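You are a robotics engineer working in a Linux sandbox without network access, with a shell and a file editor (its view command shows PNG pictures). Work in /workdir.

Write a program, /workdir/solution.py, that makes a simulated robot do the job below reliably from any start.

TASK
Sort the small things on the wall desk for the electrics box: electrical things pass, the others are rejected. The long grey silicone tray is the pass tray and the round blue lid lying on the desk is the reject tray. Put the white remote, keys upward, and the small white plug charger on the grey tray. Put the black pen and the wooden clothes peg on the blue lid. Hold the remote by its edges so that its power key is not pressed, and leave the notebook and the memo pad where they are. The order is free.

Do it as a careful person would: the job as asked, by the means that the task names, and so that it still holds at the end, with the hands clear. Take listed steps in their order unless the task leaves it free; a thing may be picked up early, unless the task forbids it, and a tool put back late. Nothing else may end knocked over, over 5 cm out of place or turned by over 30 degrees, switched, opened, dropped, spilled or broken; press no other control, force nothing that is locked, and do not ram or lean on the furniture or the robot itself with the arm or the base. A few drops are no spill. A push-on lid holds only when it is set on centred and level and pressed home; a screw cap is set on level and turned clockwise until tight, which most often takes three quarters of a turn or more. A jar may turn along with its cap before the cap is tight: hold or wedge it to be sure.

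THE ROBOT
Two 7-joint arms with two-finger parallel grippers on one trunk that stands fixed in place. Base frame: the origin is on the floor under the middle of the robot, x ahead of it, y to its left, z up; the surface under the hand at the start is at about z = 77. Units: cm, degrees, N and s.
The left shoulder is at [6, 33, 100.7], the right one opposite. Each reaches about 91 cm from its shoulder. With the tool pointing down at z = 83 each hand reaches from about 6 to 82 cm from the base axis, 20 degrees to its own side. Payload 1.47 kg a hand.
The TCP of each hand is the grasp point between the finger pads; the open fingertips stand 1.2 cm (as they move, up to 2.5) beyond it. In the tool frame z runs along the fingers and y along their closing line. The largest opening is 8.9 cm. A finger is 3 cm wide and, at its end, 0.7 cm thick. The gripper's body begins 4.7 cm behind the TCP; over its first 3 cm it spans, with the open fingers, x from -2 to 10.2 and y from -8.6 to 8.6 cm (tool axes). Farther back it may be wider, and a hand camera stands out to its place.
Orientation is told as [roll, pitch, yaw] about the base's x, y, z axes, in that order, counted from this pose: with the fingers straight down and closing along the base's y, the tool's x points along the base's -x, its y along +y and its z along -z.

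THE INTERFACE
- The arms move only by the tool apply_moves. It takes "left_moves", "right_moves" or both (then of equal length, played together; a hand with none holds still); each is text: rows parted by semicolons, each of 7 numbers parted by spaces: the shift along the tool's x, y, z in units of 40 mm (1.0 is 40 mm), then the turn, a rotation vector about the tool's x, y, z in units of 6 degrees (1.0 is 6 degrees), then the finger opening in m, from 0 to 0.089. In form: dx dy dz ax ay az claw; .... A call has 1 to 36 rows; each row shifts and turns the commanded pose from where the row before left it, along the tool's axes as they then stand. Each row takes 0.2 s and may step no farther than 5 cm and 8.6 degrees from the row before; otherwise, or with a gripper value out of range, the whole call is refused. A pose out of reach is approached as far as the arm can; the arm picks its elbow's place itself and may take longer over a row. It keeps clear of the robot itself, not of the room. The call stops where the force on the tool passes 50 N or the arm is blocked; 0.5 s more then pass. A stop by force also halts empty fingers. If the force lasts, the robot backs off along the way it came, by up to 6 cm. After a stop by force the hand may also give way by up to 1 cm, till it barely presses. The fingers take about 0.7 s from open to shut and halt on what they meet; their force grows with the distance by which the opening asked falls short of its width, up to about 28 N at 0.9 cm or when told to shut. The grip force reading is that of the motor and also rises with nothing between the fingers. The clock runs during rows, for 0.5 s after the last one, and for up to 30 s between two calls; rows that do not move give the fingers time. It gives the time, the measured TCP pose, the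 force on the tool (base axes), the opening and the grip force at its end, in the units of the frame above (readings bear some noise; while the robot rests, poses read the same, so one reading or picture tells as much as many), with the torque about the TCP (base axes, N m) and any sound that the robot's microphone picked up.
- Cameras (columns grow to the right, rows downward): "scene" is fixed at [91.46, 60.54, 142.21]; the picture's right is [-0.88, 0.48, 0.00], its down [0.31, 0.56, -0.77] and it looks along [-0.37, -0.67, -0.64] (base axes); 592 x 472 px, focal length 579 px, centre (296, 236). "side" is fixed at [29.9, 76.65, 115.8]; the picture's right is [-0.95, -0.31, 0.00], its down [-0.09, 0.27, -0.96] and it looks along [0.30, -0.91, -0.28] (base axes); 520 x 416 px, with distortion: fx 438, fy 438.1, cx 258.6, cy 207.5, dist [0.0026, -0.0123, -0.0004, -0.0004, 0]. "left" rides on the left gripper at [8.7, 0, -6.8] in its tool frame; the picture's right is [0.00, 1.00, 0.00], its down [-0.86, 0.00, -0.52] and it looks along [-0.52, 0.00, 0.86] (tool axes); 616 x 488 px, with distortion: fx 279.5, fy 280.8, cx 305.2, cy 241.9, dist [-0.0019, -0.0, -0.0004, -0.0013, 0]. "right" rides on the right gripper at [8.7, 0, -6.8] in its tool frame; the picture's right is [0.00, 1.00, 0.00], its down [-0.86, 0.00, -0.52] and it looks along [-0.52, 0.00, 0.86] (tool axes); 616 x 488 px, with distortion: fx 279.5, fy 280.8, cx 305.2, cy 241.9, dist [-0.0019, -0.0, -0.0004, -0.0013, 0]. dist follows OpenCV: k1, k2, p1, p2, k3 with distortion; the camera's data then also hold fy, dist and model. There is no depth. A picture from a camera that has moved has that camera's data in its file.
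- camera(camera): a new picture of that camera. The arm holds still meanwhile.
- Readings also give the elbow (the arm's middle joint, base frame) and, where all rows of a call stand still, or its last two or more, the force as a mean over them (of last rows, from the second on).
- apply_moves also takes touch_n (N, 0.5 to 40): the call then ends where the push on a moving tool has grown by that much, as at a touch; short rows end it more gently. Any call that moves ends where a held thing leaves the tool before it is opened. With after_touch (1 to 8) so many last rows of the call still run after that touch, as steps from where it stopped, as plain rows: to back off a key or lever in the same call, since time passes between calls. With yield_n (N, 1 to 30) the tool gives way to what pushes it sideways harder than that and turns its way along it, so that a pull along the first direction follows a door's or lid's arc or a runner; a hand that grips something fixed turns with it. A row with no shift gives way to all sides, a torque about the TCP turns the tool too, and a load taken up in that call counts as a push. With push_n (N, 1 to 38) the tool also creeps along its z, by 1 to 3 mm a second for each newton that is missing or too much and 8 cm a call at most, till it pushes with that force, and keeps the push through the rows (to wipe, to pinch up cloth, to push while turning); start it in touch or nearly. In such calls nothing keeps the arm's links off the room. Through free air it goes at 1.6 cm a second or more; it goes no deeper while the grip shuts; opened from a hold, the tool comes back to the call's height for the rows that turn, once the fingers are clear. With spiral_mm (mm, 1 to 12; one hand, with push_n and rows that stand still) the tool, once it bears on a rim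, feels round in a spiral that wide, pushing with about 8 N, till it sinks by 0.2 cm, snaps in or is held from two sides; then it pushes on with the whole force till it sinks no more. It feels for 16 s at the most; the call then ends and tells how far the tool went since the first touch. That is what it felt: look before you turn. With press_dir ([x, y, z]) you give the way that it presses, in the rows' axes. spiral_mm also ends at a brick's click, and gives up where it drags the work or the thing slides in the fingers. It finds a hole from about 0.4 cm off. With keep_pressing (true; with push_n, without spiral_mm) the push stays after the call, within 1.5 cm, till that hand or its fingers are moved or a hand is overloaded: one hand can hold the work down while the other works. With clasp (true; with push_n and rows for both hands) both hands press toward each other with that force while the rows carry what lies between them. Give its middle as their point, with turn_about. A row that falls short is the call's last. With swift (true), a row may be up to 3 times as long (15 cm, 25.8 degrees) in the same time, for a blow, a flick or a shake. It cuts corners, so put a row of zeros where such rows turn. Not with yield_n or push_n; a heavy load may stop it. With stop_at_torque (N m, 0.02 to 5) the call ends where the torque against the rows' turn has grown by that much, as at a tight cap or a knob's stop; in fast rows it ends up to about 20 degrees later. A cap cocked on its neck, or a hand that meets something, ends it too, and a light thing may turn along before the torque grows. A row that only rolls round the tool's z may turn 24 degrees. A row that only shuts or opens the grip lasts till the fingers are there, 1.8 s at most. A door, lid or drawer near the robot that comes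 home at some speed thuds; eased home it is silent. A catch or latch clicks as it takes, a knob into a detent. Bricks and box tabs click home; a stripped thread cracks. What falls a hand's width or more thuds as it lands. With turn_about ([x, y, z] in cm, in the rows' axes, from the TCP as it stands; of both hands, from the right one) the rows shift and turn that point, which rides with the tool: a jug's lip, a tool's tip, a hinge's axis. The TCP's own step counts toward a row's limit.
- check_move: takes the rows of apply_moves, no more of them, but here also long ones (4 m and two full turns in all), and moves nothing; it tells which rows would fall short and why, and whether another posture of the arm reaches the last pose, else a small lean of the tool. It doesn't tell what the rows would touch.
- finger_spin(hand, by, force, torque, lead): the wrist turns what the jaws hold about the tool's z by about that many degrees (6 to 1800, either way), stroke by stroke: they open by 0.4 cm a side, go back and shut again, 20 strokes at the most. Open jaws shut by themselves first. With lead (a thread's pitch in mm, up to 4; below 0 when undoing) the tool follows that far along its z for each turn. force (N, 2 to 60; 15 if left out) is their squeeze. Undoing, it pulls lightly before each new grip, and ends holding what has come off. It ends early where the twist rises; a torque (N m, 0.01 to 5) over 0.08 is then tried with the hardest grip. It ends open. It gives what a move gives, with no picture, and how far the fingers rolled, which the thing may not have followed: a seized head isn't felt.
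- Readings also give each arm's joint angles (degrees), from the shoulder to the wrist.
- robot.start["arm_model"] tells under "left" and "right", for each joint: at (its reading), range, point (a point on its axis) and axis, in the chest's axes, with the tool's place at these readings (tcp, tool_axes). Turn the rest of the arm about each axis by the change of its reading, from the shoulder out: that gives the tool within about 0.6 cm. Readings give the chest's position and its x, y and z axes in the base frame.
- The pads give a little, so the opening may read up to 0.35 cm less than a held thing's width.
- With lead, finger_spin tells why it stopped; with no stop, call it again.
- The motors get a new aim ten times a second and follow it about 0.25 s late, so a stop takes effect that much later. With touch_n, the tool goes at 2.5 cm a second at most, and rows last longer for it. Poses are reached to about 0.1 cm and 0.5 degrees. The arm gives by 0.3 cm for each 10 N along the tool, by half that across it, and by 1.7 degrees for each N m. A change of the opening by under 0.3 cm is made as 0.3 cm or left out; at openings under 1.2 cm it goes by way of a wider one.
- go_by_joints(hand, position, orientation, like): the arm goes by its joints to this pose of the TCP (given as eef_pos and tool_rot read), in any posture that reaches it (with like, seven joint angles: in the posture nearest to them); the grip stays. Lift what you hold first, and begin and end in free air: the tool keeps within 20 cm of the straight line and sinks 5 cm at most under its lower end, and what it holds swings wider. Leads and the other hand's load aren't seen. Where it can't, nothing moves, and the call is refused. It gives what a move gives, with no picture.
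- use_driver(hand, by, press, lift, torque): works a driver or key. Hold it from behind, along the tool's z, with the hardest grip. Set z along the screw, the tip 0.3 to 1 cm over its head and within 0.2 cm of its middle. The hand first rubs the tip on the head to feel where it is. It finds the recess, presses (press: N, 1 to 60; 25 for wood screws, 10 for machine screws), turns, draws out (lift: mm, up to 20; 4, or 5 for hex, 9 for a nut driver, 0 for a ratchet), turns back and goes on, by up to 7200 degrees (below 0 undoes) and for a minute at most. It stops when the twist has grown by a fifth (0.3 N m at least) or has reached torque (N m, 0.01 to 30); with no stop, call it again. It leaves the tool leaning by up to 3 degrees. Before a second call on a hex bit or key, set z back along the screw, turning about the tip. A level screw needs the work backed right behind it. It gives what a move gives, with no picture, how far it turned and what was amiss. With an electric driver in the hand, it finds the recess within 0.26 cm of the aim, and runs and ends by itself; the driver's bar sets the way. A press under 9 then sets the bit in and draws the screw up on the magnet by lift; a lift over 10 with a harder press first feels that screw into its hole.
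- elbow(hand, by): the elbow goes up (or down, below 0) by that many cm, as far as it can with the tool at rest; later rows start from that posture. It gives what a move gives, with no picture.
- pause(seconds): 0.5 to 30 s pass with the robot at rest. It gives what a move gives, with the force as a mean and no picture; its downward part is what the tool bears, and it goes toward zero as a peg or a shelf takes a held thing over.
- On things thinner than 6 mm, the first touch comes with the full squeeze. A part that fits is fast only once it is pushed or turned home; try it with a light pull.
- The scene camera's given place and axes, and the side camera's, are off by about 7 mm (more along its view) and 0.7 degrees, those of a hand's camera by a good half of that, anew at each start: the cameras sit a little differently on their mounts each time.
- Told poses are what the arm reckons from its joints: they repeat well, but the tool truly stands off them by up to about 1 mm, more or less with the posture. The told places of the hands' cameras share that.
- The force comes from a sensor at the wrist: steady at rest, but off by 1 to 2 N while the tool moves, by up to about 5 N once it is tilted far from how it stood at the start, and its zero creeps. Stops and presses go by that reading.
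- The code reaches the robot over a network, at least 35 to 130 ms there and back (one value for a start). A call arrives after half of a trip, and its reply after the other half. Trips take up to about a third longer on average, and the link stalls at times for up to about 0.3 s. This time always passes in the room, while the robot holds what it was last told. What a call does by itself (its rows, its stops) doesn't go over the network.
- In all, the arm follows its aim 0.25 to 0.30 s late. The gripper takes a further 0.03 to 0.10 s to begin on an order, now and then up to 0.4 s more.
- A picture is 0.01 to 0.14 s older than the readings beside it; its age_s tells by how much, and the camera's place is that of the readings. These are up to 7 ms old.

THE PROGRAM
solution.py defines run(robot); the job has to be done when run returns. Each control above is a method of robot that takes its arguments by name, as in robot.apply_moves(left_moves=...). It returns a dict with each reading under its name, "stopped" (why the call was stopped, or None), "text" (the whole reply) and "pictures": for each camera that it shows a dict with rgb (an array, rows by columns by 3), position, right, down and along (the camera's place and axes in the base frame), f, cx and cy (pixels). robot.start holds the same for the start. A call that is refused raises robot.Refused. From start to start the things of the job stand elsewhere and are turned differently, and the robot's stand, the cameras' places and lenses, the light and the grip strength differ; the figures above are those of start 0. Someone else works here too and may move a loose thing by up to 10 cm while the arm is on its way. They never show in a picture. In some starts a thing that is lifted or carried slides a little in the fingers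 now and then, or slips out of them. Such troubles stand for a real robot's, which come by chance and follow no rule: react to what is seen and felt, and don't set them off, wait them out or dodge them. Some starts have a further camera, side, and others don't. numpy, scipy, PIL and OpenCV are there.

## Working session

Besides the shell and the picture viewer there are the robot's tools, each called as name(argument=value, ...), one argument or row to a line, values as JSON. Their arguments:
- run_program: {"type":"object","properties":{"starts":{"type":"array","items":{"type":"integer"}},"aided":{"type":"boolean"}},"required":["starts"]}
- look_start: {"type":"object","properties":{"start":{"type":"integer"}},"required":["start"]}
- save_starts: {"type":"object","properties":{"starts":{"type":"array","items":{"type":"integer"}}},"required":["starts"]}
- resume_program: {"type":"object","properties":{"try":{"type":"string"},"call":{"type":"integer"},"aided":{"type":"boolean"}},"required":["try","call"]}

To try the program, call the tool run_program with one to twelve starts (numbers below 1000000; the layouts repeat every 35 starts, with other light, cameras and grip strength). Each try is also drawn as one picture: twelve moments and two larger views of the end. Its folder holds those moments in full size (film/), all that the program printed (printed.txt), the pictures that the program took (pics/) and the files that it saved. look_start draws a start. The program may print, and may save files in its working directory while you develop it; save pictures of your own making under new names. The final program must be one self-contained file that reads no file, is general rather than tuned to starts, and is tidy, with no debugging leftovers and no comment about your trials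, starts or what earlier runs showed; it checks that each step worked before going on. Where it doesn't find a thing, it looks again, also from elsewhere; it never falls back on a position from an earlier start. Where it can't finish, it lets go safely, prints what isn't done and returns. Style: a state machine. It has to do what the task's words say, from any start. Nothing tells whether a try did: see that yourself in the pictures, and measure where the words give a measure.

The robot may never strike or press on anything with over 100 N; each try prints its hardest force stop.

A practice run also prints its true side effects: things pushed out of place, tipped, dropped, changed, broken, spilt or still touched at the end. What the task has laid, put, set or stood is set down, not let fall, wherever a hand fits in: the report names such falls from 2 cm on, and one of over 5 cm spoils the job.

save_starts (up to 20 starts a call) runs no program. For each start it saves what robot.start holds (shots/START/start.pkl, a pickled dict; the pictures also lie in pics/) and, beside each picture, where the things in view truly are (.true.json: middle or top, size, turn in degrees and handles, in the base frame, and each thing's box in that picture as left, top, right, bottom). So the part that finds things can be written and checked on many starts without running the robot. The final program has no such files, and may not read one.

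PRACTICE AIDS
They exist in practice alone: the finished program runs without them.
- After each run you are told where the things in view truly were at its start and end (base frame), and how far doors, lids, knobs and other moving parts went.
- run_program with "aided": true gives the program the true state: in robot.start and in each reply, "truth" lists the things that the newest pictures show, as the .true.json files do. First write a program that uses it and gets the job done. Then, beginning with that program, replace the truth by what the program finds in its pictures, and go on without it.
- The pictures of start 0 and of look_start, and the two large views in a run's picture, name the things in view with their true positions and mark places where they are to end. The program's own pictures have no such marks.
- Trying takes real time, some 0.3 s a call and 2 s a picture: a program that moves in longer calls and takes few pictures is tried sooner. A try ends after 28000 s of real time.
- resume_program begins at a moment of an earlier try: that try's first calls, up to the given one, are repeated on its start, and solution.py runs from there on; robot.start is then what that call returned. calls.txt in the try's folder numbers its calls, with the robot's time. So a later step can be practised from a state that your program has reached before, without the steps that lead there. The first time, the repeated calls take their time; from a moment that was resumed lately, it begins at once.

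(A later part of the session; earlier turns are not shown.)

```bash
cd /workdir && ls && cat build.sh && wc -l src/*.py && cat src/a_model.py
```

```text
build.sh
dev
pics
runs
shots
solution.py
src
start0
#!/bin/sh
cd /workdir/src
S="a_model.py b_vision.py c_plan.py d_hand.py e_job.py"
if [ "$1" = final ]; then cat $S > ../solution.py
elif [ "$1" = drops ]; then cat $S ../dev/spy.py ../dev/drops.py > ../solution.py
else cat $S ../dev/spy.py > ../solution.py; fi
cd /tmp && python -c "
import runpy;runpy.run_path('/workdir/solution.py')" && echo built
  336 src/a_model.py
  386 src/b_vision.py
  296 src/c_plan.py
  105 src/d_hand.py
  332 src/e_job.py
 1455 total
"""Sort the small things on the wall desk onto the pass tray and the reject lid.

Things are found by fitting their outlines to camera pictures, grasps are chosen
by a search over hand tilts against a model of the room, and a state machine
checks each step.  Lengths are in cm, angles in degrees, all in the base frame.
"""
import functools
import itertools
from collections import Counter
from dataclasses import dataclass, replace
from enum import Enum, auto

import cv2
import numpy as np
from scipy.spatial.transform import Rotation

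# ---------------------------------------------------------------- the job

GOALS = {"pen": "lid", "peg": "lid", "remote": "tray", "charger": "tray"}
HANDS = ("left", "right")

DESK_Z = 77.0
DESK_DEPTH = 45.0
SHELF_Z = 131.0
SHELF_DEPTH = 24.0


@dataclass(frozen=True)
class Looks:
    """Colours are logarithmic: brightness, blue less red, green less both."""
    tint: tuple               # its colour less that of the desk
    leeway: tuple             # how far that may be off
    contrast: tuple           # weights by which it stands out from its ground by 1 or more
    needs: tuple              # least clearness of its outline, its faintest side and its marks
    hints: tuple              # the same of its outline and its marks, where it is expected
    marks: tuple = ()         # x, z and y of a spot, and the y on each side where it is not
    glossy: bool = False      # a highlight may cover half its width
    hue: float = 0.0          # weight by which it stands out from bluer and redder grounds alike
    skin: float = 0.0         # its colour may show no deeper than that within its outline


@dataclass(frozen=True)
class Shape:
    """A flat-lying thing as a block with rounded corners."""
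    length: float
    width: float
    height: float
    looks: Looks = None
    corner: float = 0.1
    bevel: float = 0.0        # how far its rounded edges lie below its top
    floor: float = 0.0        # height of the inner floor, if it has a rim
    rim: float = 0.0          # width of that rim
    prongs: float = 0.0       # length of what stands out ahead of the block


KEY = tuple((x, 2.1, y, -1.6, 1.6) for x in (-0.9, -0.1) for y in (-0.4, 0.4))
NOTCH = tuple((x, 0.9, y, -0.58, 0.58) for x in (-3.0, -2.5, -2.0) for y in (-0.17, 0.17))
PRONGS = tuple((x, 1.2, side * y, side * 0.3, side * 1.5)
               for x in (2.8, 3.2, 3.6) for y in (0.78, 0.9, 1.02) for side in (-1, 1))

BLUE = Looks((-0.2, 1.25, -0.12), (0.5, 0.4, 0.1), (0, 2, 0), (0.55, 0.2, 0), (0.4, 0))
SILICONE = Looks((0.25, 0.33, 0.02), (0.4, 0.15, 0.05), (0, 5.5, 0), (0.57, -1, 0), (0.4, 0))
COVER = Looks((0.45, 0.2, 0.05), (0.45, 0.12, 0.05), (1.7, 4, 9), (0.58, 0, 0), (0.4, 0))
PAPER = Looks((0.62, 0.13, 0.06), (0.4, 0.09, 0.04), (8, 0, 5), (0.68, 0.25, 0), (0.6, 0))
KEYED = Looks((0.65, 0.3, 0.02), (0.5, 0.14, 0.04), (4, 2, -1.3), (0.68, 0.1, 0.55), (0.5, 0.5), KEY)
PRONGED = Looks((0.6, 0.31, 0.02), (0.45, 0.13, 0.04), (3, 1.5, -1), (0.8, 0.55, 0.08), (0.52, 0),
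                PRONGS)
BLACK = Looks((-0.9, 0.28, 0), (0.7, 0.25, 0.08), (-1.6, 0, 0), (0.74, 0.4, 0), (0.55, 0),
              glossy=True, hue=4.0)
WOOD = Looks((0.17, -0.12, 0.07), (0.5, 0.17, 0.05), (0.3, -3, 14), (0.6, 0.2, 0.3), (0.45, 0.2),
             NOTCH, skin=0.2)

SHAPES = {
    "lid": Shape(14.5, 14.5, 0.9, BLUE, corner=7.25, bevel=0.1),
    "tray": Shape(29.6, 14.0, 1.2, SILICONE, floor=0.6, rim=0.9),
    "notebook": Shape(27.0, 19.0, 1.2, COVER),
    "memo": Shape(12.5, 9.0, 0.8, PAPER),
    "remote": Shape(15.0, 4.8, 1.9, KEYED, corner=0.7, bevel=0.25),
    "charger": Shape(4.5, 3.6, 2.4, PRONGED, corner=0.5, bevel=0.25, prongs=1.7),
    "pen": Shape(12.8, 1.0, 1.0, BLACK, bevel=0.35),
    "peg": Shape(7.2, 1.45, 1.0, WOOD),
}
TUMBLED = {
    "charger": [Shape(4.5, 2.4, 3.6, replace(PRONGED, needs=(0.8, 0.6, 0)), 0.3, 0.4, prongs=1.7)],
    "peg": [Shape(7.2, 1.0, 1.3, replace(WOOD, needs=(0.72, 0.45, 0), hints=(0.5, 0), marks=()))],
}
SUPPORTS = ("lid", "tray", "notebook", "memo")
TUB = Shape(14.4, 14.4, 13.5, corner=7.2)

# ---------------------------------------------------------------- geometry

FINGERS_DOWN = np.diag([1.0, -1.0, -1.0])
READING_ZERO = np.diag([-1.0, 1.0, -1.0])
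UP = np.array([0.0, 0.0, 1.0])


def heading(yaw):
    """The level unit vector (x, y) for a yaw."""
    yaw = np.radians(yaw)
    return np.stack([np.cos(yaw), np.sin(yaw)], -1)


def bearing(vector):
    return np.degrees(np.arctan2(vector[..., 1], vector[..., 0]))


def wrap(angle, period=360.0):
    return (angle + period / 2) % period - period / 2


def turned(points, yaw):
    """Points (x, y) turned about the vertical."""
    return points[..., :1] * heading(yaw) + points[..., 1:2] * heading(yaw + 90)


def with_z(points, z):
    z = np.broadcast_to(z, points.shape[:-1])
    return np.concatenate([points, z[..., None]], -1)


def grid(*values):
    """All combinations of the given values, one a row."""
    return np.stack(np.meshgrid(*values, indexing="ij"), -1).reshape(-1, len(values)).astype(float)


def span(limit, step):
    """Values from -limit to limit."""
    count = int(round(limit / step))
    return np.arange(-count, count + 1) * step


def tool_axes(poses):
    """The tool's axes as columns.  A pose is x, y, z, yaw, pitch, roll: the yaw
    points to the hand's camera, and a pitch swings the fingers that way."""
    poses = np.asarray(poses, float)
    angles = (poses[..., [3, 5, 4]] * [1, 1, -1]).reshape(-1, 3)
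    axes = Rotation.from_euler("ZXY", angles, degrees=True).as_matrix() @ FINGERS_DOWN
    return axes.reshape(poses.shape[:-1] + (3, 3))


def carried(points, poses):
    """Tool-frame points in the base frame, for one pose or many."""
    return points @ np.swapaxes(tool_axes(poses), -1, -2) + poses[..., None, :3]


def shifted(poses, shift):
    poses = np.array(poses, float)
    poses[..., :3] += shift
    return poses


def backed(poses, distance):
    """The pose drawn back along the fingers."""
    return shifted(poses, -distance * tool_axes(poses)[..., 2])


@dataclass(frozen=True)
class Thing:
    """Where a thing lies: its middle, its underside and the way its head points."""
    name: str
    shape: Shape
    xy: np.ndarray
    z: float
    yaw: float
    error: float              # how far from there it may be

    @property
    def top(self):
        return self.z + self.shape.height

    @property
    def seat(self):
        """The height at which other things rest on it."""
        return self.z + (self.shape.floor or self.shape.height)

    def local(self, points):
        return turned(points[..., :2] - self.xy, -self.yaw)

    def distance(self, points):
        """Level distance of points from the outline, negative inside."""
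        shape = self.shape
        half = np.array([shape.length + shape.prongs, shape.width]) / 2 - shape.corner
        beyond = np.abs(self.local(points) - [shape.prongs / 2, 0]) - half
        return (np.linalg.norm(np.maximum(beyond, 0), axis=-1)
                + np.minimum(beyond.max(-1), 0) - shape.corner)

    def footprint(self):
        return self.xy + turned(footprint(self.shape), self.yaw)


def footprint(shape):
    """Points over a thing's underside, in its own frame."""
    ends = -shape.length / 2, shape.length / 2 + shape.prongs
    return grid(np.linspace(*ends, 2 + int(shape.length)), np.linspace(-0.5, 0.5, 3) * shape.width)


@dataclass(frozen=True)
class Wall:
    """The line where the desk meets the wall; the yaw points into the wall."""
    yaw: float
    offset: float

    def distance(self, points):
        return self.offset - points[..., :2] @ heading(self.yaw)


class Room:
    """What is known of the desk and the things on it."""

    def __init__(self):
        self.wall = None
        self.things = {}
        self.fallen = set()

    def others(self, name):
        return [thing for thing in self.things.values() if thing.name != name]

    def support(self, name, xy):
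        """The height on which the named thing rests at that place."""
        below = SUPPORTS[:SUPPORTS.index(name)] if name in SUPPORTS else SUPPORTS
        height = np.full(xy.shape[:-1], DESK_Z)
        if name == "memo" or name in GOALS:
            for thing in self.others(name):
                if thing.name in below:
                    height = np.where(thing.distance(xy) < 0, np.maximum(height, thing.seat), height)
        return height

    def clearance(self, points, radii=0.0, ignore=None):
        """For each set of balls, the least level distance to anything as high as they."""
        radii = np.broadcast_to(radii, points.shape[:-1])
        low = points[..., 2] - radii
        to_wall = self.wall.distance(points)
        room = to_wall - np.where(points[..., 2] + radii > SHELF_Z, SHELF_DEPTH, 0)
        room[low < DESK_Z] = -1.0
        for thing in self.others(ignore):
            near = low < thing.top
            gap = thing.distance(points[near])
            if thing.shape.rim:
                over_floor = low[near] > thing.z + thing.shape.floor
                gap = np.where(over_floor, np.maximum(gap, -gap - thing.shape.rim), gap)
            room[near] = np.minimum(room[near], gap)
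        return (room - radii).min(-1)


# ---------------------------------------------------------------- the hand

WIDE_OPEN = 8.9
FINGER_HALF = 1.5
LINK = 5.5                    # the links on which the fingers swing
WRIST_BACK, WRIST_ASIDE, WRIST_RADIUS = 24.7, 7.6, 8.0
ARM_LENGTH = 64.85            # from the shoulder to the wrist, stretched
WRIST_LIMIT = 160.0
CAMERA_PLACE = np.array([8.7, 0.0, -6.8])
CAMERA_AIM = np.array([-0.52, 0.0, 0.854])
REST = np.array([22.0, 0.0, 5.0])     # from its shoulder to where an idle hand waits
REST_RADIUS = 12.0                    # the room that it takes up there


def link_angle(gap):
    return np.arcsin((gap / 2 - 0.9) / LINK)


def finger_reach(gap):
    """How far the fingertips stand beyond the tool's point at an opening."""
    return 1.2 + LINK * (np.cos(link_angle(gap)) - np.cos(link_angle(WIDE_OPEN)))


def finger_points(gap):
    """Points on both fingers, in the tool frame."""
    across = np.linspace(-FINGER_HALF, FINGER_HALF, 5)
    profile = [(0, 0), (0.7, 0), (0, -0.8), (0.75, -0.8), (0, -1.7), (1.35, -1.7), (1.4, -3.2)]
    return np.array([(x, side * (gap / 2 + y), finger_reach(gap) + z)
                     for x in across for side in (-1, 1) for y, z in profile])


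def body_points(gap):
    """The corners of the knuckles, the housing, the camera and the flange."""
    swing = link_angle(gap) + np.radians(23)
    knuckle = 4.07 + 5.2 * np.sin(swing), -9.9 + 5.2 * np.cos(swing)
    quarter = [(0.8, *knuckle), (1.5, gap / 2 + 2.0, finger_reach(gap) - 5.0), (2.0, 0, -4.7),
               (2.0, 4.6, -4.7), (1.8, 5.3, -6.0), (2.4, 5.2, -10.0), (3.0, 4.6, -15.0),
               (1.2, 5.5, -17.5), (2.7, 2.7, -22.0), (2.7, 2.7, -29.0), (3.8, 0, -29.0)]
    half = [(-5.6, 1.8, -8.2), (-5.6, 1.8, -13.0), (10.3, 1.6, -6.3), (11.0, 1.6, -9.5),
            (7.2, 1.6, -7.0)]
    half += [(side * x, y, z) for x, y, z in quarter for side in (-1, 1)]
    return np.array([(x, side * y, z) for x, y, z in half for side in (-1, 1)])


class Arm:
    """What one arm can reach, and the room that its hand takes up."""

    def __init__(self, name, start):
        model = start["arm_model"][name]
        self.name = name
        self.shoulder = (np.array(start["chest position"])
                         + np.array(model["point"][0]) @ np.array(start["chest axes"]))
        self.neighbour = self.shoulder * [1, -1, 1] + REST + [3, 0, -4]
        self.wrist_sign = -np.sign(np.dot(model["axis"][6], model["tool_axes"][2]))

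    def wrist(self, poses):
        """Where the wrist stands when it is as near to the shoulder as it can be."""
        along = tool_axes(poses)[..., 2]
        hub = poses[..., :3] - WRIST_BACK * along
        aside = self.shoulder - hub
        aside -= along * np.sum(aside * along, -1, keepdims=True)
        return hub + WRIST_ASIDE * aside / np.linalg.norm(aside, axis=-1, keepdims=True)

    def slack(self, poses):
        """How much farther the arm could stretch at these poses."""
        return ARM_LENGTH - np.linalg.norm(self.wrist(poses) - self.shoulder, axis=-1)

    def twist(self, poses):
        """How far the hand is turned from the middle of its wrist's range."""
        return poses[..., 3] - bearing(poses[..., :3] - self.shoulder)

    def unwound(self, poses, near=0.0):
        """The same poses, with the yaw counted so that the twist is nearest to `near`."""
        poses = np.array(poses, float)
        poses[..., 3] -= 360 * np.round((self.twist(poses) - near) / 360)
        return poses

    def clearance(self, room, poses, gap, ignore=None):
        """The least room between the hand and the desk, its things or the idle hand."""
        least = room.clearance(carried(finger_points(gap), poses), 0.0, ignore)
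        for points, radius in ((carried(body_points(gap), poses), 0.3),
                               (self.wrist(poses)[..., None, :], WRIST_RADIUS)):
            away = points - self.neighbour
            away = np.maximum(np.linalg.norm(away[..., :2], axis=-1) - REST_RADIUS, -away[..., 2])
            least = np.min([least, room.clearance(points, radius), away.min(-1) - radius], 0)
        return least

    def strain(self, poses):
        """A cost for poses near the arm's limits; infinite beyond them."""
        slack, twist = self.slack(poses), np.abs(self.twist(poses))
        cost = 0.5 * np.maximum(3.0 - slack, 0) ** 2 + 0.02 * np.maximum(twist - 90, 0)
        return np.where((slack > 0.3) & (twist < WRIST_LIMIT), cost, np.inf)
```

```bash
cd /workdir && cat src/c_plan.py
```

```text
# ---------------------------------------------------------------- planning

HOVER = 6.0                   # how far back from a grasp the hand stops to look
TIP_CLEAR = 0.1               # fingertips above the support while they shut
LEAST_ROOM = 0.15
SAG = 1.0                     # how far a carried thing may slide down in the fingers
TRUNK_ROOM = 36.0             # the hand keeps that far from the robot's middle
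PAD_POINTS = grid(np.linspace(-FINGER_HALF, FINGER_HALF, 16), -np.arange(0.05, 3.0, 0.1))


@dataclass(frozen=True)
class Grip:
    """A way to take a thing between the fingers."""
    margins: tuple            # opening beyond the thing to come down with, the roomiest first
    shifts: tuple             # (place along the thing, cost)
    rolls: tuple = (0, -5, 5, -10, 10)
    by_ends: bool = False
    cost: float = 0.0
    pitches: tuple = tuple(range(-35, 60, 5))
    skews: tuple = (0,)       # how far the fingers may stand askew to its sides
    shorts: tuple = (0,)      # and how far short of its middle
    shut: float = 0.0         # the opening asked of the fingers while they hold it
    rise: float = 2.0         # how high it is carried over what lies flat

    def width(self, shape):
        return shape.length + shape.prongs if self.by_ends else shape.width


GRIPS = {
    "pen": [Grip((1.8, 1.0), ((0, 0), (-1.2, 1.5), (1.2, 1.5), (-2.4, 5), (2.4, 5)))],
    "peg": [Grip((1.8, 1.0), ((0.8, 0), (0, 0.5), (1.8, 0.7), (-1.2, 2.0)),
                 rolls=(0, -5, 5, -10, 10, -15, 15)),
            Grip((1.7,), ((0, 0),), rolls=(0,), by_ends=True, cost=3.5)],
    # Should the remote slip out, the fingers must stay clear of its power key.
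    "remote": [Grip((2.0, 0.9), ((0, 0), (-1.0, 3), (1.0, 3)), rolls=(0,), shut=3.8, rise=3.0)],
    "charger": [Grip((2.4, 1.1), ((0, 0), (-0.8, 1.5), (0.8, 1.5)))],
}
STRETCHED = dict(rolls=(0,), pitches=(30, 40, 45, 50, 55, 60), skews=range(-40, 41, 5),
                 shorts=np.arange(8) * 0.3)
HAULS = {                     # enough to slide a thing that can't be lifted where it lies
    "charger": [Grip((4.6,), ((0, 0),), **STRETCHED),
                Grip((2.7,), ((0.6, 0),), by_ends=True, **STRETCHED)],
}


@dataclass(frozen=True)
class Grasp:
    arm: Arm
    thing: Thing
    grip: Grip
    pose: np.ndarray
    opening: float
    sink: float               # how far a rolled hand comes down as it shuts
    footing: float            # the height on which the fingertips come down
    cost: float

    def moved_to(self, spots):
        """The hand's poses that put the held thing at spots (x, y, z, yaw)."""
        turn = spots[..., 3] - self.thing.yaw
        poses = np.broadcast_to(self.pose, spots.shape[:-1] + (6,)).copy()
        poses[..., :2] = spots[..., :2] + turned(self.pose[:2] - self.thing.xy, turn)
        poses[..., 2] += spots[..., 2] - self.thing.z - self.sink
        poses[..., 3] += turn
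        return self.arm.unwound(poses)

    def held(self, points):
        """Points of the thing as it lay, in the tool frame."""
        return (points + self.sink * UP - self.pose[:3]) @ tool_axes(self.pose)

    def thing_at(self, pose, error):
        """The held thing, with the hand at that pose."""
        foot = carried(self.held(np.append(self.thing.xy, self.thing.z)[None]), pose)[0]
        return replace(self.thing, xy=foot[:2], z=foot[2], error=error,
                       yaw=self.thing.yaw + pose[3] - self.pose[3])


def crowding(clearance, wanted):
    """A cost for having less room than wanted; infinite for too little."""
    lack = np.maximum(1 - clearance / wanted, 0)
    return np.where(clearance > LEAST_ROOM, 6.0 * lack ** 2, np.inf)


@functools.lru_cache(maxsize=None)
def stance(width, height, opening, pitch, roll):
    """For a tilt of the hand at yaw 0: the tool's point from the middle of the
    gripped patch's foot, the sink, and the smaller of the two pads' patches."""
    pose = np.array([0, 0, 0, 0, pitch, roll], float)
    lowest = [carried(finger_points(gap), pose)[:, 2].min() for gap in (opening, width)]
    level = TIP_CLEAR - min(lowest)
    sink = max(lowest[1] - lowest[0], 0.0)
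    patches, middles = [], []
    for side in (-1, 1):
        pad = carried(np.insert(PAD_POINTS + [0, finger_reach(width)], 1, side * width / 2, 1), pose)
        weight = np.clip((0.9 * height - (pad[:, 2] + level - sink)) / 0.1, 1e-9, 1)
        patches.append(0.02 * weight.sum())
        middles.append(weight @ pad[:, :2] / weight.sum())
    return np.append(-np.mean(middles, 0), level), sink, min(patches)


def footings(room, thing):
    """Heights on which the fingertips may come down round a thing, each with the thing
    as it then lies and a cost: its own, and the tops of what it lies by or leans on."""
    yield thing.z, thing, 0.0
    for other in room.others(thing.name):
        gap = other.distance(thing.footprint()).min()
        if other.name in SUPPORTS and other.top > thing.z + 0.1 and gap < 2.0:
            leans = gap < -0.3 and other.seat > thing.z + 0.1
            yield other.top, replace(thing, z=other.seat) if leans else thing, 4.0


def hand_poses(thing, grip, opening, footing):
    """Rows of a pose, its sink and its cost, for each way to apply a grip."""
    width, rows = grip.width(thing.shape), []
    for pitch, roll in itertools.product(grip.pitches, grip.rolls):
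        offset, sink, patch = stance(width, round(thing.top - footing, 1), opening, pitch, roll)
        if patch < 0.06:
            continue
        tilt = grip.cost + (pitch / 25) ** 2 + (roll / 9) ** 2 + 0.1 / patch
        for flip, skew, short, (shift, cost) in itertools.product((0, 180), grip.skews, grip.shorts,
                                                                  grip.shifts):
            yaw = thing.yaw + 90 * grip.by_ends + flip + skew
            xy = thing.xy + shift * heading(thing.yaw) + turned(offset - [short, 0, 0], yaw)
            cost += tilt + (abs(skew) / 12 + 1.5 * short) ** 2
            rows.append((*xy, footing + offset[2], yaw, pitch, roll, sink, cost))
    return np.array(rows).reshape(-1, 8)


def grasps(room, arm, thing, grips):
    """Every feasible grasp of a thing by one arm."""
    found = []
    for (footing, lying, extra), grip in itertools.product(footings(room, thing), grips):
        for rank, margin in enumerate(grip.margins):
            opening = min(grip.width(thing.shape) + margin, WIDE_OPEN)
            rows = hand_poses(lying, grip, opening, footing)
            if not len(rows):
                continue
            poses = arm.unwound(rows[:, :6])
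            costs = rows[:, 7] + extra + rank
            costs += np.maximum(arm.strain(poses), arm.strain(shifted(poses, 3 * UP)))
            keep = np.isfinite(costs)
            poses, sinks, costs = poses[keep], rows[keep, 6], costs[keep]
            if not len(poses):
                continue
            costs += crowding(np.min([arm.clearance(room, backed(poses, back), opening, thing.name)
                                      for back in (0, 0.7, 2.5, HOVER)], 0), 0.9)
            found += [Grasp(arm, lying, grip, pose, opening, sink, footing, cost)
                      for pose, sink, cost in zip(poses, sinks, costs) if np.isfinite(cost)]
    return found


def underside(shape, spots):
    """A shape's footprint at each of several spots (x, y, yaw)."""
    return spots[:, None, :2] + turned(footprint(shape), spots[:, None, -1])


def tray_spots(room, thing):
    """Free places (x, y, z, yaw) for a thing on its tray, and a cost for each."""
    tray = room.things[GOALS[thing.name]]
    yaws = np.arange(0, 360, 10.0)
    if tray.name == "lid":
        across = {"pen": (0, -1.5, 1.5), "peg": (-3.4, 3.4)}[thing.name]
        local = grid((0, -0.8, 0.8) if thing.name == "peg" else (0,), across, yaws)
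        spots = np.column_stack([tray.xy + turned(local, local[:, 2]), local[:, 2]])
        costs = 0.3 * np.abs(local[:, 0]) + 2.0 * (np.abs(local[:, 1]) - abs(across[0]))
    else:
        inward = tray.yaw + 180 * (abs(wrap(tray.yaw - room.wall.yaw)) > 90)
        local = grid(span(10.5, 1.5), span(1.5, 1.5), yaws)
        spots = np.column_stack([tray.xy + turned(local, inward), inward + local[:, 2]])
        along = {"remote": -3.0, "charger": 9.0}[thing.name]
        inside = -tray.distance(underside(thing.shape, spots)).max(-1) - tray.shape.rim
        costs = (0.25 * np.abs(local[:, 0] - along) + 0.4 * np.abs(local[:, 1])
                 + np.where(room.wall.distance(spots) < DESK_DEPTH - 6, 0, np.inf)
                 + crowding(inside - 0.4, 2.5))
    outline = underside(thing.shape, spots)
    gaps = [other.distance(outline).min(-1) for other in room.others(thing.name) if other is not tray]
    costs += crowding(np.min(gaps + [room.wall.distance(outline).min(-1)], 0) - 0.3, 2.0)
    keep = np.isfinite(costs)
    return np.insert(spots[keep], 2, tray.seat, axis=1), costs[keep]


def desk_spots(room, thing, arm):
    """Places to which a thing can be slid over the desk toward an arm, and their costs."""
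    moves = grid((9.0, 6.5, 4.0), span(75, 15))
    ways = moves[:, :1] * heading(bearing(arm.shoulder[:2] - thing.xy) + moves[:, 1])
    spots = np.column_stack([thing.xy + ways, np.tile([thing.z, thing.yaw], (len(ways), 1))])
    swept = np.hstack([thing.footprint() + share * ways[:, None] for share in (0.5, 1.0)])
    costs = 9.0 - moves[:, 0] * np.cos(np.radians(moves[:, 1]))
    costs += crowding(room.clearance(with_z(swept, thing.z + 0.1), 0.0, thing.name), 3.0)
    keep = np.isfinite(costs) & (room.wall.distance(spots) < DESK_DEPTH - 5)
    return spots[keep], costs[keep]


def best_spot(room, grasp, spots, costs):
    """The cheapest of the spots for a held thing, with its cost; None if it can't reach any."""
    if not len(spots):
        return None, np.inf
    arm, poses = grasp.arm, grasp.moved_to(spots)
    costs = costs + np.maximum(arm.strain(poses), arm.strain(shifted(poses, 3 * UP)))
    costs += np.abs(poses[:, 3] - grasp.pose[3]) / 150
    order = np.argsort(costs)[:120]
    poses = shifted(poses[order], (0.05 + grasp.sink) * UP)
    room_left = np.min([arm.clearance(room, backed(poses, back), grasp.opening, grasp.thing.name)
                        for back in (0, 2.5, HOVER)], 0)
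    costs = costs[order] + crowding(room_left, 1.2)
    return (spots[order[costs.argmin()]], costs.min()) if np.isfinite(costs.min()) else (None, np.inf)


def best_transfer(room, candidates, spots, costs):
    """The grasp and the spot that are cheapest together, or two Nones."""
    best, least = (None, None), np.inf
    for grasp in sorted(candidates, key=lambda grasp: grasp.cost):
        if grasp.cost + costs.min(initial=np.inf) >= least:
            break
        spot, cost = best_spot(room, grasp, spots, costs)
        if grasp.cost + cost < least:
            best, least = (grasp, spot), grasp.cost + cost
    return best


def between(start, end, step):
    """Poses from after `start` up to `end`, in steps short enough for one row."""
    change = end - start
    count = max(np.linalg.norm(change[:3]) / step, np.abs(change[3:]).sum() / (2.7 * step), 1)
    return np.linspace(start, end, int(np.ceil(count - 1e-6)) + 1)[1:]


def trace(start, stops, step):
    return np.concatenate([between(a, b, step) for a, b in zip([start, *stops], stops)])


def route(room, arm, start, end, gap, floor, grasp=None):
    """Stops of a free way between two poses whose middle part keeps the tool's point at
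    `floor` or higher, or None.  With a grasp, its thing rides along, low over the desk."""
    ignore = grasp.thing.name if grasp else None
    load = grasp.held(with_z(grasp.thing.footprint(), grasp.thing.z - SAG)) if grasp else None

    def margins(poses):
        """How far each pose is within each of the limits."""
        limits = [arm.clearance(room, poses, gap, ignore) - 2.0, arm.slack(poses) - 0.8,
                  np.linalg.norm(poses[:, :2], axis=1) - TRUNK_ROOM, 185 - np.abs(arm.twist(poses))]
        if grasp:
            limits += [room.clearance(carried(load, poses), 0.0, ignore) - 1.5,
                       DESK_DEPTH - 8 - room.wall.distance(poses)]
        return np.array(limits)

    def drawn_in(pose, height, pull):
        inward = heading(bearing(arm.shoulder - pose[:3])) - heading(room.wall.yaw)
        inward *= pull / np.linalg.norm(inward)
        return shifted(pose, [*inward, height - pose[2]])

    allowed = np.minimum(margins(np.array([start, end])).min(1) - 0.1, 0)
    ways = []
    for lift, first, last in itertools.product((0, 1, 2, 5, 10, 16), *[(0, 3, 8, 16)] * 2):
        level = floor + lift
        for heights in {(level, level), (max(level, start[2]), max(level, end[2]))}:
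            out, back = drawn_in(start, heights[0], first), drawn_in(end, heights[1], last)
            dip = max(start[2] - out[2], 0) + max(end[2] - back[2], 0)
            cost = (4 if grasp else 1) * lift + first + last + dip
            ways.append((cost, [out, back, end]))
            ways.append((cost + 6, [out, np.append(out[:3], end[3:]), back, end]))
            ways.append((cost + 6, [out, np.append(back[:3], start[3:]), back, end]))
    for _, stops in sorted(ways, key=lambda way: way[0]):
        if (margins(trace(start, stops, 1.5)).min(1) >= allowed).all():
            return stops
    return None


def lookouts(room, arm, xy, distance):
    """Poses from which a hand's camera sees a point on the desk from that far, with costs."""
    angles = grid(np.arange(-180, 180, 15), np.arange(0, 61, 10), (0,))
    poses = np.column_stack([np.zeros((len(angles), 3)), angles])
    axes = tool_axes(poses)
    aim = axes @ (CAMERA_AIM + [0.15, 0, 0])
    aim /= np.linalg.norm(aim, axis=1, keepdims=True)
    poses[:, :3] = np.append(xy, DESK_Z) - distance * aim - axes @ CAMERA_PLACE
    poses = arm.unwound(poses)
    costs = arm.strain(poses) + crowding(arm.clearance(room, poses, WIDE_OPEN) - 2.0, 3.0)
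    costs += 12 * (1 + aim[:, 2]) + np.abs(arm.twist(poses)) / 60
    keep = (np.isfinite(costs) & (poses[:, 2] > DESK_Z + 9)
            & (np.linalg.norm(poses[:, :2], axis=1) > TRUNK_ROOM))
    return zip(poses[keep], costs[keep])


def readiness(arm):
    """A pose over the middle of the desk at which the upper arm can stand upright."""
    yaw = -25.0 * np.sign(arm.shoulder[1])
    return np.array([*(arm.shoulder[:2] + 48 * heading(yaw)), arm.shoulder[2], yaw, 0, 0])


def parking(room, arm):
    """A pose in front of the arm's shoulder, out of the other arm's way."""
    outward = np.sign(arm.shoulder[1]) * np.array([8.0, 3.0, -2.0])
    poses = shifted(np.zeros((3, 6)), arm.shoulder + REST + grid((0,), outward, (0,)))
    return poses[np.argmax(np.minimum(arm.clearance(room, poses, WIDE_OPEN), 4.0))]
```

```bash
cd /workdir && cat src/d_hand.py src/e_job.py
```

```text
# ---------------------------------------------------------------- the robot

ROW_SHIFT, ROW_TURN, MOST_ROWS = 4.0, 6.0, 36
MOST_WINDING = 60.0


class Trouble(Exception):
    """A step did not go as planned."""


class Hand:
    """Drives one arm and keeps its latest readings."""

    def __init__(self, robot, name):
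        self.robot = robot
        self.name = name
        self.arm = Arm(name, robot.start)
        self.mount = Mount()
        self.readings = robot.start
        self.opening = WIDE_OPEN
        self.gripping = False

    def read(self, what):
        return np.array(self.readings[f"{self.name}_{what}"], float)

    @property
    def gap(self):
        return float(self.read("finger_gap"))

    @property
    def holds(self):
        return self.gripping and self.gap > self.opening + 0.45

    @property
    def pose(self):
        axes = Rotation.from_euler("xyz", self.read("tool_rot"), degrees=True).as_matrix()
        turn = Rotation.from_matrix(axes @ READING_ZERO @ FINGERS_DOWN)
        yaw, roll, pitch = turn.as_euler("ZXY", degrees=True)
        twist = self.arm.wrist_sign * self.read("joint angles")[6]
        return self.arm.unwound([*self.read("eef_pos"), yaw, -pitch, roll], twist)

    @property
    def wound(self):
        """Whether the upper arm is twisted, which leads to a joint's end or a low elbow."""
        return abs(self.read("joint angles")[2]) > MOST_WINDING

    def is_at(self, pose, distance, angle):
        miss = self.pose - pose
        return np.linalg.norm(miss[:3]) < distance and np.abs(wrap(miss[3:])).max() < angle

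    def view(self, reply=None):
        """What the hand's camera shows, in a reply or in a new picture."""
        reply = reply or self.robot.camera(camera=self.name)
        return self.mount.view(reply["pictures"][self.name], self.pose, self.gap)

    def rows(self, poses):
        poses = np.vstack([self.pose, poses])
        axes = tool_axes(poses)
        inverse = np.swapaxes(axes[:-1], 1, 2)
        shifts = (inverse @ np.diff(poses[:, :3], axis=0)[..., None])[..., 0]
        turns = Rotation.from_matrix(inverse @ axes[1:]).as_rotvec(degrees=True)
        rows = np.column_stack([shifts / ROW_SHIFT, turns / ROW_TURN])
        return "; ".join(" ".join(f"{value:.5f}" for value in (*row, self.opening / 100))
                         for row in rows)

    def follow(self, poses, **options):
        """Goes through the poses, one a row.  Tells why it was stopped, if it was."""
        for first in range(0, len(poses), MOST_ROWS):
            moves = {f"{self.name}_moves": self.rows(poses[first:first + MOST_ROWS])}
            self.readings = self.robot.apply_moves(**moves, **options)
            if self.readings["stopped"]:
                return self.readings["stopped"]
        return None

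    def go(self, stops, step=3.0):
        """Goes through the stops and makes sure that it has arrived."""
        for way in (stops, stops[-1:]):
            poses = trace(self.pose, way, step)
            stopped = self.follow(np.vstack([poses, poses[-1]]))
            if stopped:
                raise Trouble(f"the {self.name} hand was {stopped.split(';')[0]}")
            if self.is_at(stops[-1], 0.35, 2.0):
                return
        raise Trouble(f"the {self.name} hand fell short of its aim")

    def unwind(self):
        """Stands the upper arm upright, then turns the shoulder round under it."""
        self.readings = self.robot.elbow(hand=self.name, by=30)
        if self.wound:
            first, _, third, *rest = self.read("joint angles").tolist()
            self.readings = self.robot.go_by_joints(
                hand=self.name, position=self.read("eef_pos").tolist(),
                orientation=self.read("tool_rot").tolist(), like=[wrap(first + third), 0, 0, *rest])

    def feel(self, quick, depth, force):
        """Goes to a pose, then creeps down from it.  Tells whether it touched something."""
        poses = np.vstack([between(self.pose, quick, 0.5),
                           between(quick, shifted(quick, -depth * UP), 0.08)])
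        return bool(self.follow(poses, touch_n=force))

    def set_fingers(self, opening, gripping, rise=0.0):
        self.opening, self.gripping = opening, gripping
        self.follow(np.linspace(self.pose, shifted(self.pose, rise * UP), 4)[[1, 2, 3, 3]])


# ---------------------------------------------------------------- the state machine

MOST_TRIES = 8                # approaches to one thing
MOST_TROUBLES = 16
MOST_CHECKS = 3
SURVEY_ROUNDS = 3
LOST = 40.0                   # the error of a thing that may be anywhere
TRAVEL_Z = DESK_Z + 10.0
STATIONS = ((-4, 25), (30, 24), (12, 30), (-20, 20), (52, 24))    # left of the lid, from the wall


class State(Enum):
    ORIENT = auto()           # find the lid and the wall
    SURVEY = auto()           # look for the things whose place isn't known
    CHOOSE = auto()           # plan the next thing's grasp and spot
    APPROACH = auto()         # hover over it and look again
    GRASP = auto()
    HAUL = auto()             # slide a far thing within reach
    CARRY = auto()
    PLACE = auto()
    RECOVER = auto()          # let go safely and draw back
    CHECK = auto()            # see that everything lies where it should
    REPORT = auto()
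    END = auto()


def displaced(thing, other):
    """How far a thing's ends lie from those of another sighting of it."""
    turn = np.radians(abs(wrap(thing.yaw - other.yaw, 180)))
    return np.linalg.norm(thing.xy - other.xy) + turn * min(thing.shape.length / 2, 2.0)


class Job:
    """Each state is a method of the same name that tells the next state."""

    def __init__(self, robot):
        self.robot = robot
        self.room = Room()
        self.sight = Sight(self.room)
        self.hands = {name: Hand(robot, name) for name in HANDS}
        self.hand = self.hands["left"]
        self.sought = set(SHAPES) - {"lid"}
        self.placed = set()
        self.transfer = self.spot = None
        self.hauling = False
        self.failed = []
        self.tries = Counter()
        self.troubles = self.outlooks = self.checks = 0

    def run(self):
        state = State.ORIENT
        while state is not State.END:
            try:
                state = getattr(self, state.name.lower())()
            except (Trouble, self.robot.Refused) as trouble:
                print(f"Trouble in {state.name}: {trouble}")
                self.troubles += 1
                state = State.RECOVER if self.troubles <= MOST_TROUBLES + 2 else State.REPORT

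    # ------------------------------------------------------------ states

    def orient(self):
        start = self.robot.start
        fixed = [View(picture) for name, picture in start["pictures"].items() if name not in HANDS]
        views = [(hand.name, hand.view(start)) for hand in self.hands.values()]
        turns = list(itertools.product((100, 50, 0), self.hands.values()))
        while not self.sight.orient([view for _, view in views], fixed):
            if not turns:
                return State.REPORT
            twist, hand = turns.pop(0)
            side, pose = np.sign(hand.arm.shoulder[1]), hand.pose
            yaw = np.sign(hand.arm.twist(pose)) * twist
            place = hand.arm.shoulder + [28, -8 * side, 5]
            hand.go([np.append(place, pose[3:]), np.append(place, [yaw, 20, 0])])
            views.append((hand.name, hand.view()))
        for camera, view in views:
            self.sight.take_bearings(camera, view)
        return State.SURVEY

    def survey(self):
        visited = []
        for _ in range(SURVEY_ROUNDS):
            for xy, distance in self.targets():
                if not self.sought and self.outlooks >= 2:
                    return State.CHOOSE
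                if self.go_to_lookout(xy, distance, visited):
                    self.outlooks += 1
                    self.look()
            self.sought -= {"memo", "notebook"}
            for name in self.sought & set(self.room.things):
                self.room.things[name] = replace(self.room.things[name], error=LOST)
        return State.CHOOSE

    def choose(self):
        self.placed = {name for name in self.placed if self.lies_right(name)}
        for name in GOALS:
            if name not in self.placed and self.tries[name] < MOST_TRIES and self.plan(name):
                return State.APPROACH
        return State.CHECK

    def approach(self):
        grasp, name = self.transfer, self.transfer.thing.name
        self.tries[name] += 1
        self.take_hand(grasp.arm.name)
        self.reach_out(backed(grasp.pose, HOVER), grasp.opening)
        self.sought.add(name)
        if name not in self.look():
            self.failed.append(grasp)
            return State.SURVEY
        if (self.plan(name) and self.transfer.arm is grasp.arm
                and self.hand.is_at(backed(self.transfer.pose, HOVER), 2.5, 16)):
            return State.GRASP
        return State.CHOOSE

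    def grasp(self):
        grasp, hand, name = self.transfer, self.hand, self.transfer.thing.name
        above = (grasp.thing.top + 0.7 - grasp.footing) / -tool_axes(grasp.pose)[2, 2]
        hand.opening = grasp.opening
        hand.go([backed(grasp.pose, HOVER), backed(grasp.pose, min(above, HOVER))], 1.5)
        if name not in self.look([name]) or displaced(self.room.things[name], grasp.thing) > 0.9:
            raise Trouble(f"the {name} is not where it was")
        touched = hand.feel(shifted(grasp.pose, 0.7 * UP), grasp.footing - DESK_Z + 1.6, 2.5)
        tips = carried(finger_points(grasp.opening), np.array([hand.pose, grasp.pose]))[..., 2].min(1)
        if not touched or tips[0] > grasp.footing + 0.45:
            raise Trouble(f"the fingers did not come down beside the {name}")
        level = hand.pose[2] + tips[1] - grasp.footing - grasp.sink + 0.03
        hand.follow(np.array([[*grasp.pose[:2], level, *grasp.pose[3:]]]))
        hand.set_fingers(grasp.grip.shut, gripping=True)
        if hand.holds and self.hauling:
            return State.HAUL
        width = grasp.grip.width(grasp.thing.shape)
        if not hand.holds or not 0.55 * width < hand.gap < width + 0.7:
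            raise Trouble(f"the fingers did not close on the {name}")
        return State.CARRY

    def haul(self):
        self.hand.go([shifted(self.hand.pose, [*(self.spot[:2] - self.transfer.thing.xy), 0.1])], 0.7)
        self.let_go(2.5)
        self.look()
        return State.SURVEY

    def carry(self):
        grasp, hand = self.transfer, self.hand
        height = max(grasp.thing.z, self.spot[2], DESK_Z + 1.2) + grasp.grip.rise
        floor = grasp.pose[2] - grasp.sink + height - grasp.thing.z
        hand.go([shifted(hand.pose, (floor - hand.pose[2]) * UP)], 1.0)
        for _ in range(3):
            self.make_sure_of_hold()
            self.travel(grasp.moved_to(np.array([*self.spot[:2], height, self.spot[3]])), hand.opening, floor)
            self.make_sure_of_hold()
            self.look()
            spots, costs = tray_spots(self.room, grasp.thing)
            change = np.abs(wrap(spots[:, 3] - self.spot[3])) / 20
            self.spot, _ = best_spot(self.room, grasp, spots, costs + change)
            if self.spot is None:
                raise Trouble(f"there is no room for the {grasp.thing.name}")
            if hand.is_at(grasp.moved_to(np.array([*self.spot[:2], height, self.spot[3]])), 2.0, 12):
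                return State.PLACE
        raise Trouble(f"the {GOALS[grasp.thing.name]} does not stay in its place")

    def place(self):
        grasp, hand, name = self.transfer, self.hand, self.transfer.thing.name
        pose = grasp.moved_to(self.spot)
        hand.go([shifted(pose, (hand.pose[2] - pose[2]) * UP)], 1.0)
        touched = hand.feel(shifted(pose, 1.2 * UP), 3.4, 4.0)
        self.make_sure_of_hold()
        if not touched:
            raise Trouble(f"nothing bears the {name}")
        self.placed.add(name)
        self.let_go(1.0)
        self.look()
        return State.SURVEY

    def recover(self):
        grasp, hand = self.transfer, self.hand
        if grasp:
            self.failed.append(grasp)
            self.sought.add(grasp.thing.name)
        if hand.holds:
            hand.set_fingers(hand.opening, gripping=True)
        if hand.holds:
            hand.feel(hand.pose, grasp.thing_at(hand.pose, 0).z - DESK_Z + 1.5, 4.0)
            self.room.fallen.add(grasp.thing.name)
            self.let_go(1.5)
        elif hand.gripping:
            hand.follow(between(hand.pose, shifted(hand.pose, 2 * UP), 1.0))
            self.room.fallen.add(grasp.thing.name)
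            self.let_go(2.5)
        else:
            self.draw_back()
        self.transfer = None
        if self.troubles > MOST_TROUBLES or not self.room.wall:
            return State.REPORT
        self.look()
        return State.SURVEY

    def check(self):
        self.checks += 1
        self.sought |= set(GOALS) | set(GOALS.values())
        self.survey()
        self.placed = {name for name in self.placed if self.lies_right(name)}
        return State.REPORT if len(self.placed) == len(GOALS) or self.checks >= MOST_CHECKS else State.CHOOSE

    def report(self):
        for name, tray in GOALS.items():
            if name in self.sought:
                print(f"Not done: the {name} could not be found.")
            elif not self.lies_right(name):
                print(f"Not done: the {name} is not on the {tray}.")
        return State.END

    # ------------------------------------------------------------ steps

    def look(self, names=SHAPES):
        """Updates the room from the working hand's camera, and tells what it shows."""
        view = self.hand.view()
        if self.hand.holds:
            load = self.transfer.thing_at(self.hand.pose, 0.0)
            view.hide(corners(load))
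            names = [name for name in names if name != load.name]
        seen = self.sight.study(self.hand.name, view, names, self.sought)
        self.sought -= seen
        return seen

    def let_go(self, error):
        """Opens the fingers and draws back; the thing is then sought where they left it."""
        grasp, hand = self.transfer, self.hand
        thing = grasp.thing_at(hand.pose, error)
        self.room.things[thing.name] = replace(thing, z=float(self.room.support(thing.name, thing.xy)))
        self.sought.add(thing.name)
        self.transfer = None
        hand.set_fingers(grasp.opening, gripping=False, rise=grasp.sink + 0.05)
        self.draw_back()

    def draw_back(self):
        pose = self.hand.pose
        back = min(HOVER, (TRAVEL_Z - pose[2]) / -tool_axes(pose)[2, 2])
        if back > 0.5:
            self.hand.follow(trace(pose, [backed(pose, back)] * 2, 1.5))

    def targets(self):
        """Points of the desk to look at, and from how far: first where sought things were."""
        for name in SHAPES:
            if name in self.sought and name in self.room.things:
                yield self.room.things[name].xy, 34.0 if name in SUPPORTS else 26.0
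        wall, lid = self.room.wall, self.room.things["lid"]
        for left, depth in STATIONS:
            yield lid.xy + turned(np.array([wall.distance(lid.xy) - depth, left]), wall.yaw), 36.0

    def lies_right(self, name):
        if not {name, GOALS[name]} <= set(self.room.things):
            return False
        tray = self.room.things[GOALS[name]]
        return tray.distance(self.room.things[name].footprint()).max() + tray.shape.rim < 0.8

    def make_sure_of_hold(self):
        if not self.hand.holds:
            raise Trouble(f"the {self.transfer.thing.name} slipped out")

    def plan(self, name):
        """Plans a thing's grasp and its spot, or else a haul.  Tells whether there is a way."""
        self.transfer = self.spot = None
        if {name, GOALS[name]} & self.sought:
            return False
        room, thing = self.room, self.room.things[name]
        candidates = [grasp for hand in self.hands.values()
                      for grasp in self.options(hand, thing, GRIPS[name])]
        self.transfer, self.spot = best_transfer(room, candidates, *tray_spots(room, thing))
        self.hauling = self.transfer is None
        for hand in self.hands.values():
            if self.transfer is None:
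                self.transfer, self.spot = best_transfer(
                    room, self.options(hand, thing, HAULS.get(name, ())), *desk_spots(room, thing, hand.arm))
        return self.transfer is not None

    def options(self, hand, thing, grips):
        """A hand's grasps; those at hand are cheaper, and those like a failed one dearer."""
        here = hand.pose
        failed = np.array([other.pose for other in self.failed
                           if other.arm is hand.arm and other.thing.name == thing.name]).reshape(-1, 6)
        for grasp in grasps(self.room, hand.arm, thing, grips):
            away = np.any(np.abs(here - grasp.pose) > [2 * HOVER] * 3 + [13] * 3)
            failures = np.all(np.abs(failed - grasp.pose) < [1.5] * 3 + [13] * 3, 1).sum()
            yield replace(grasp, cost=grasp.cost + 1.5 * away + 3 * failures)

    def reach_out(self, pose, opening):
        """Takes the empty hand to a pose, and sees that its arm arrives in a good posture."""
        if not self.hand.wound:
            self.travel(pose, opening)
        if self.hand.wound:
            self.travel(readiness(self.hand.arm), WIDE_OPEN)
            self.hand.unwind()
            self.travel(pose, opening)

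    def travel(self, pose, opening, floor=TRAVEL_Z):
        hand = self.hand
        grasp = self.transfer if hand.holds else None
        stops = route(self.room, hand.arm, hand.pose, pose, max(opening, hand.gap), floor, grasp)
        if stops is None:
            raise Trouble(f"there is no free way for the {hand.name} hand")
        hand.opening = opening
        hand.go(stops, 1.5 if grasp else 3.0)

    def take_hand(self, name):
        """Makes a hand the working one, with the other out of its way."""
        for hand in self.hands.values():
            pose = parking(self.room, hand.arm)
            if hand.name != name and not hand.is_at(pose, 6.0, 20):
                self.hand = hand
                self.travel(pose, WIDE_OPEN)
        self.hand = self.hands[name]

    def go_to_lookout(self, xy, distance, visited):
        """Takes a camera to a new place from which it sees a point.  Tells whether it has."""
        options = [(cost + 3.0 * (hand is not self.hand), hand, pose)
                   for hand in self.hands.values()
                   for pose, cost in lookouts(self.room, hand.arm, xy, distance)
                   if all(np.linalg.norm(pose[:3] - other[:3]) > 12 or abs(wrap(pose[3] - other[3])) > 50
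                          for other in visited)]
        for _, hand, pose in sorted(options, key=lambda option: option[0])[:4]:
            if route(self.room, hand.arm, hand.pose, pose, WIDE_OPEN, TRAVEL_Z):
                visited.append(pose)
                self.take_hand(hand.name)
                self.reach_out(pose, WIDE_OPEN)
                return True
        return False


def run(robot):
    Job(robot).run()
```

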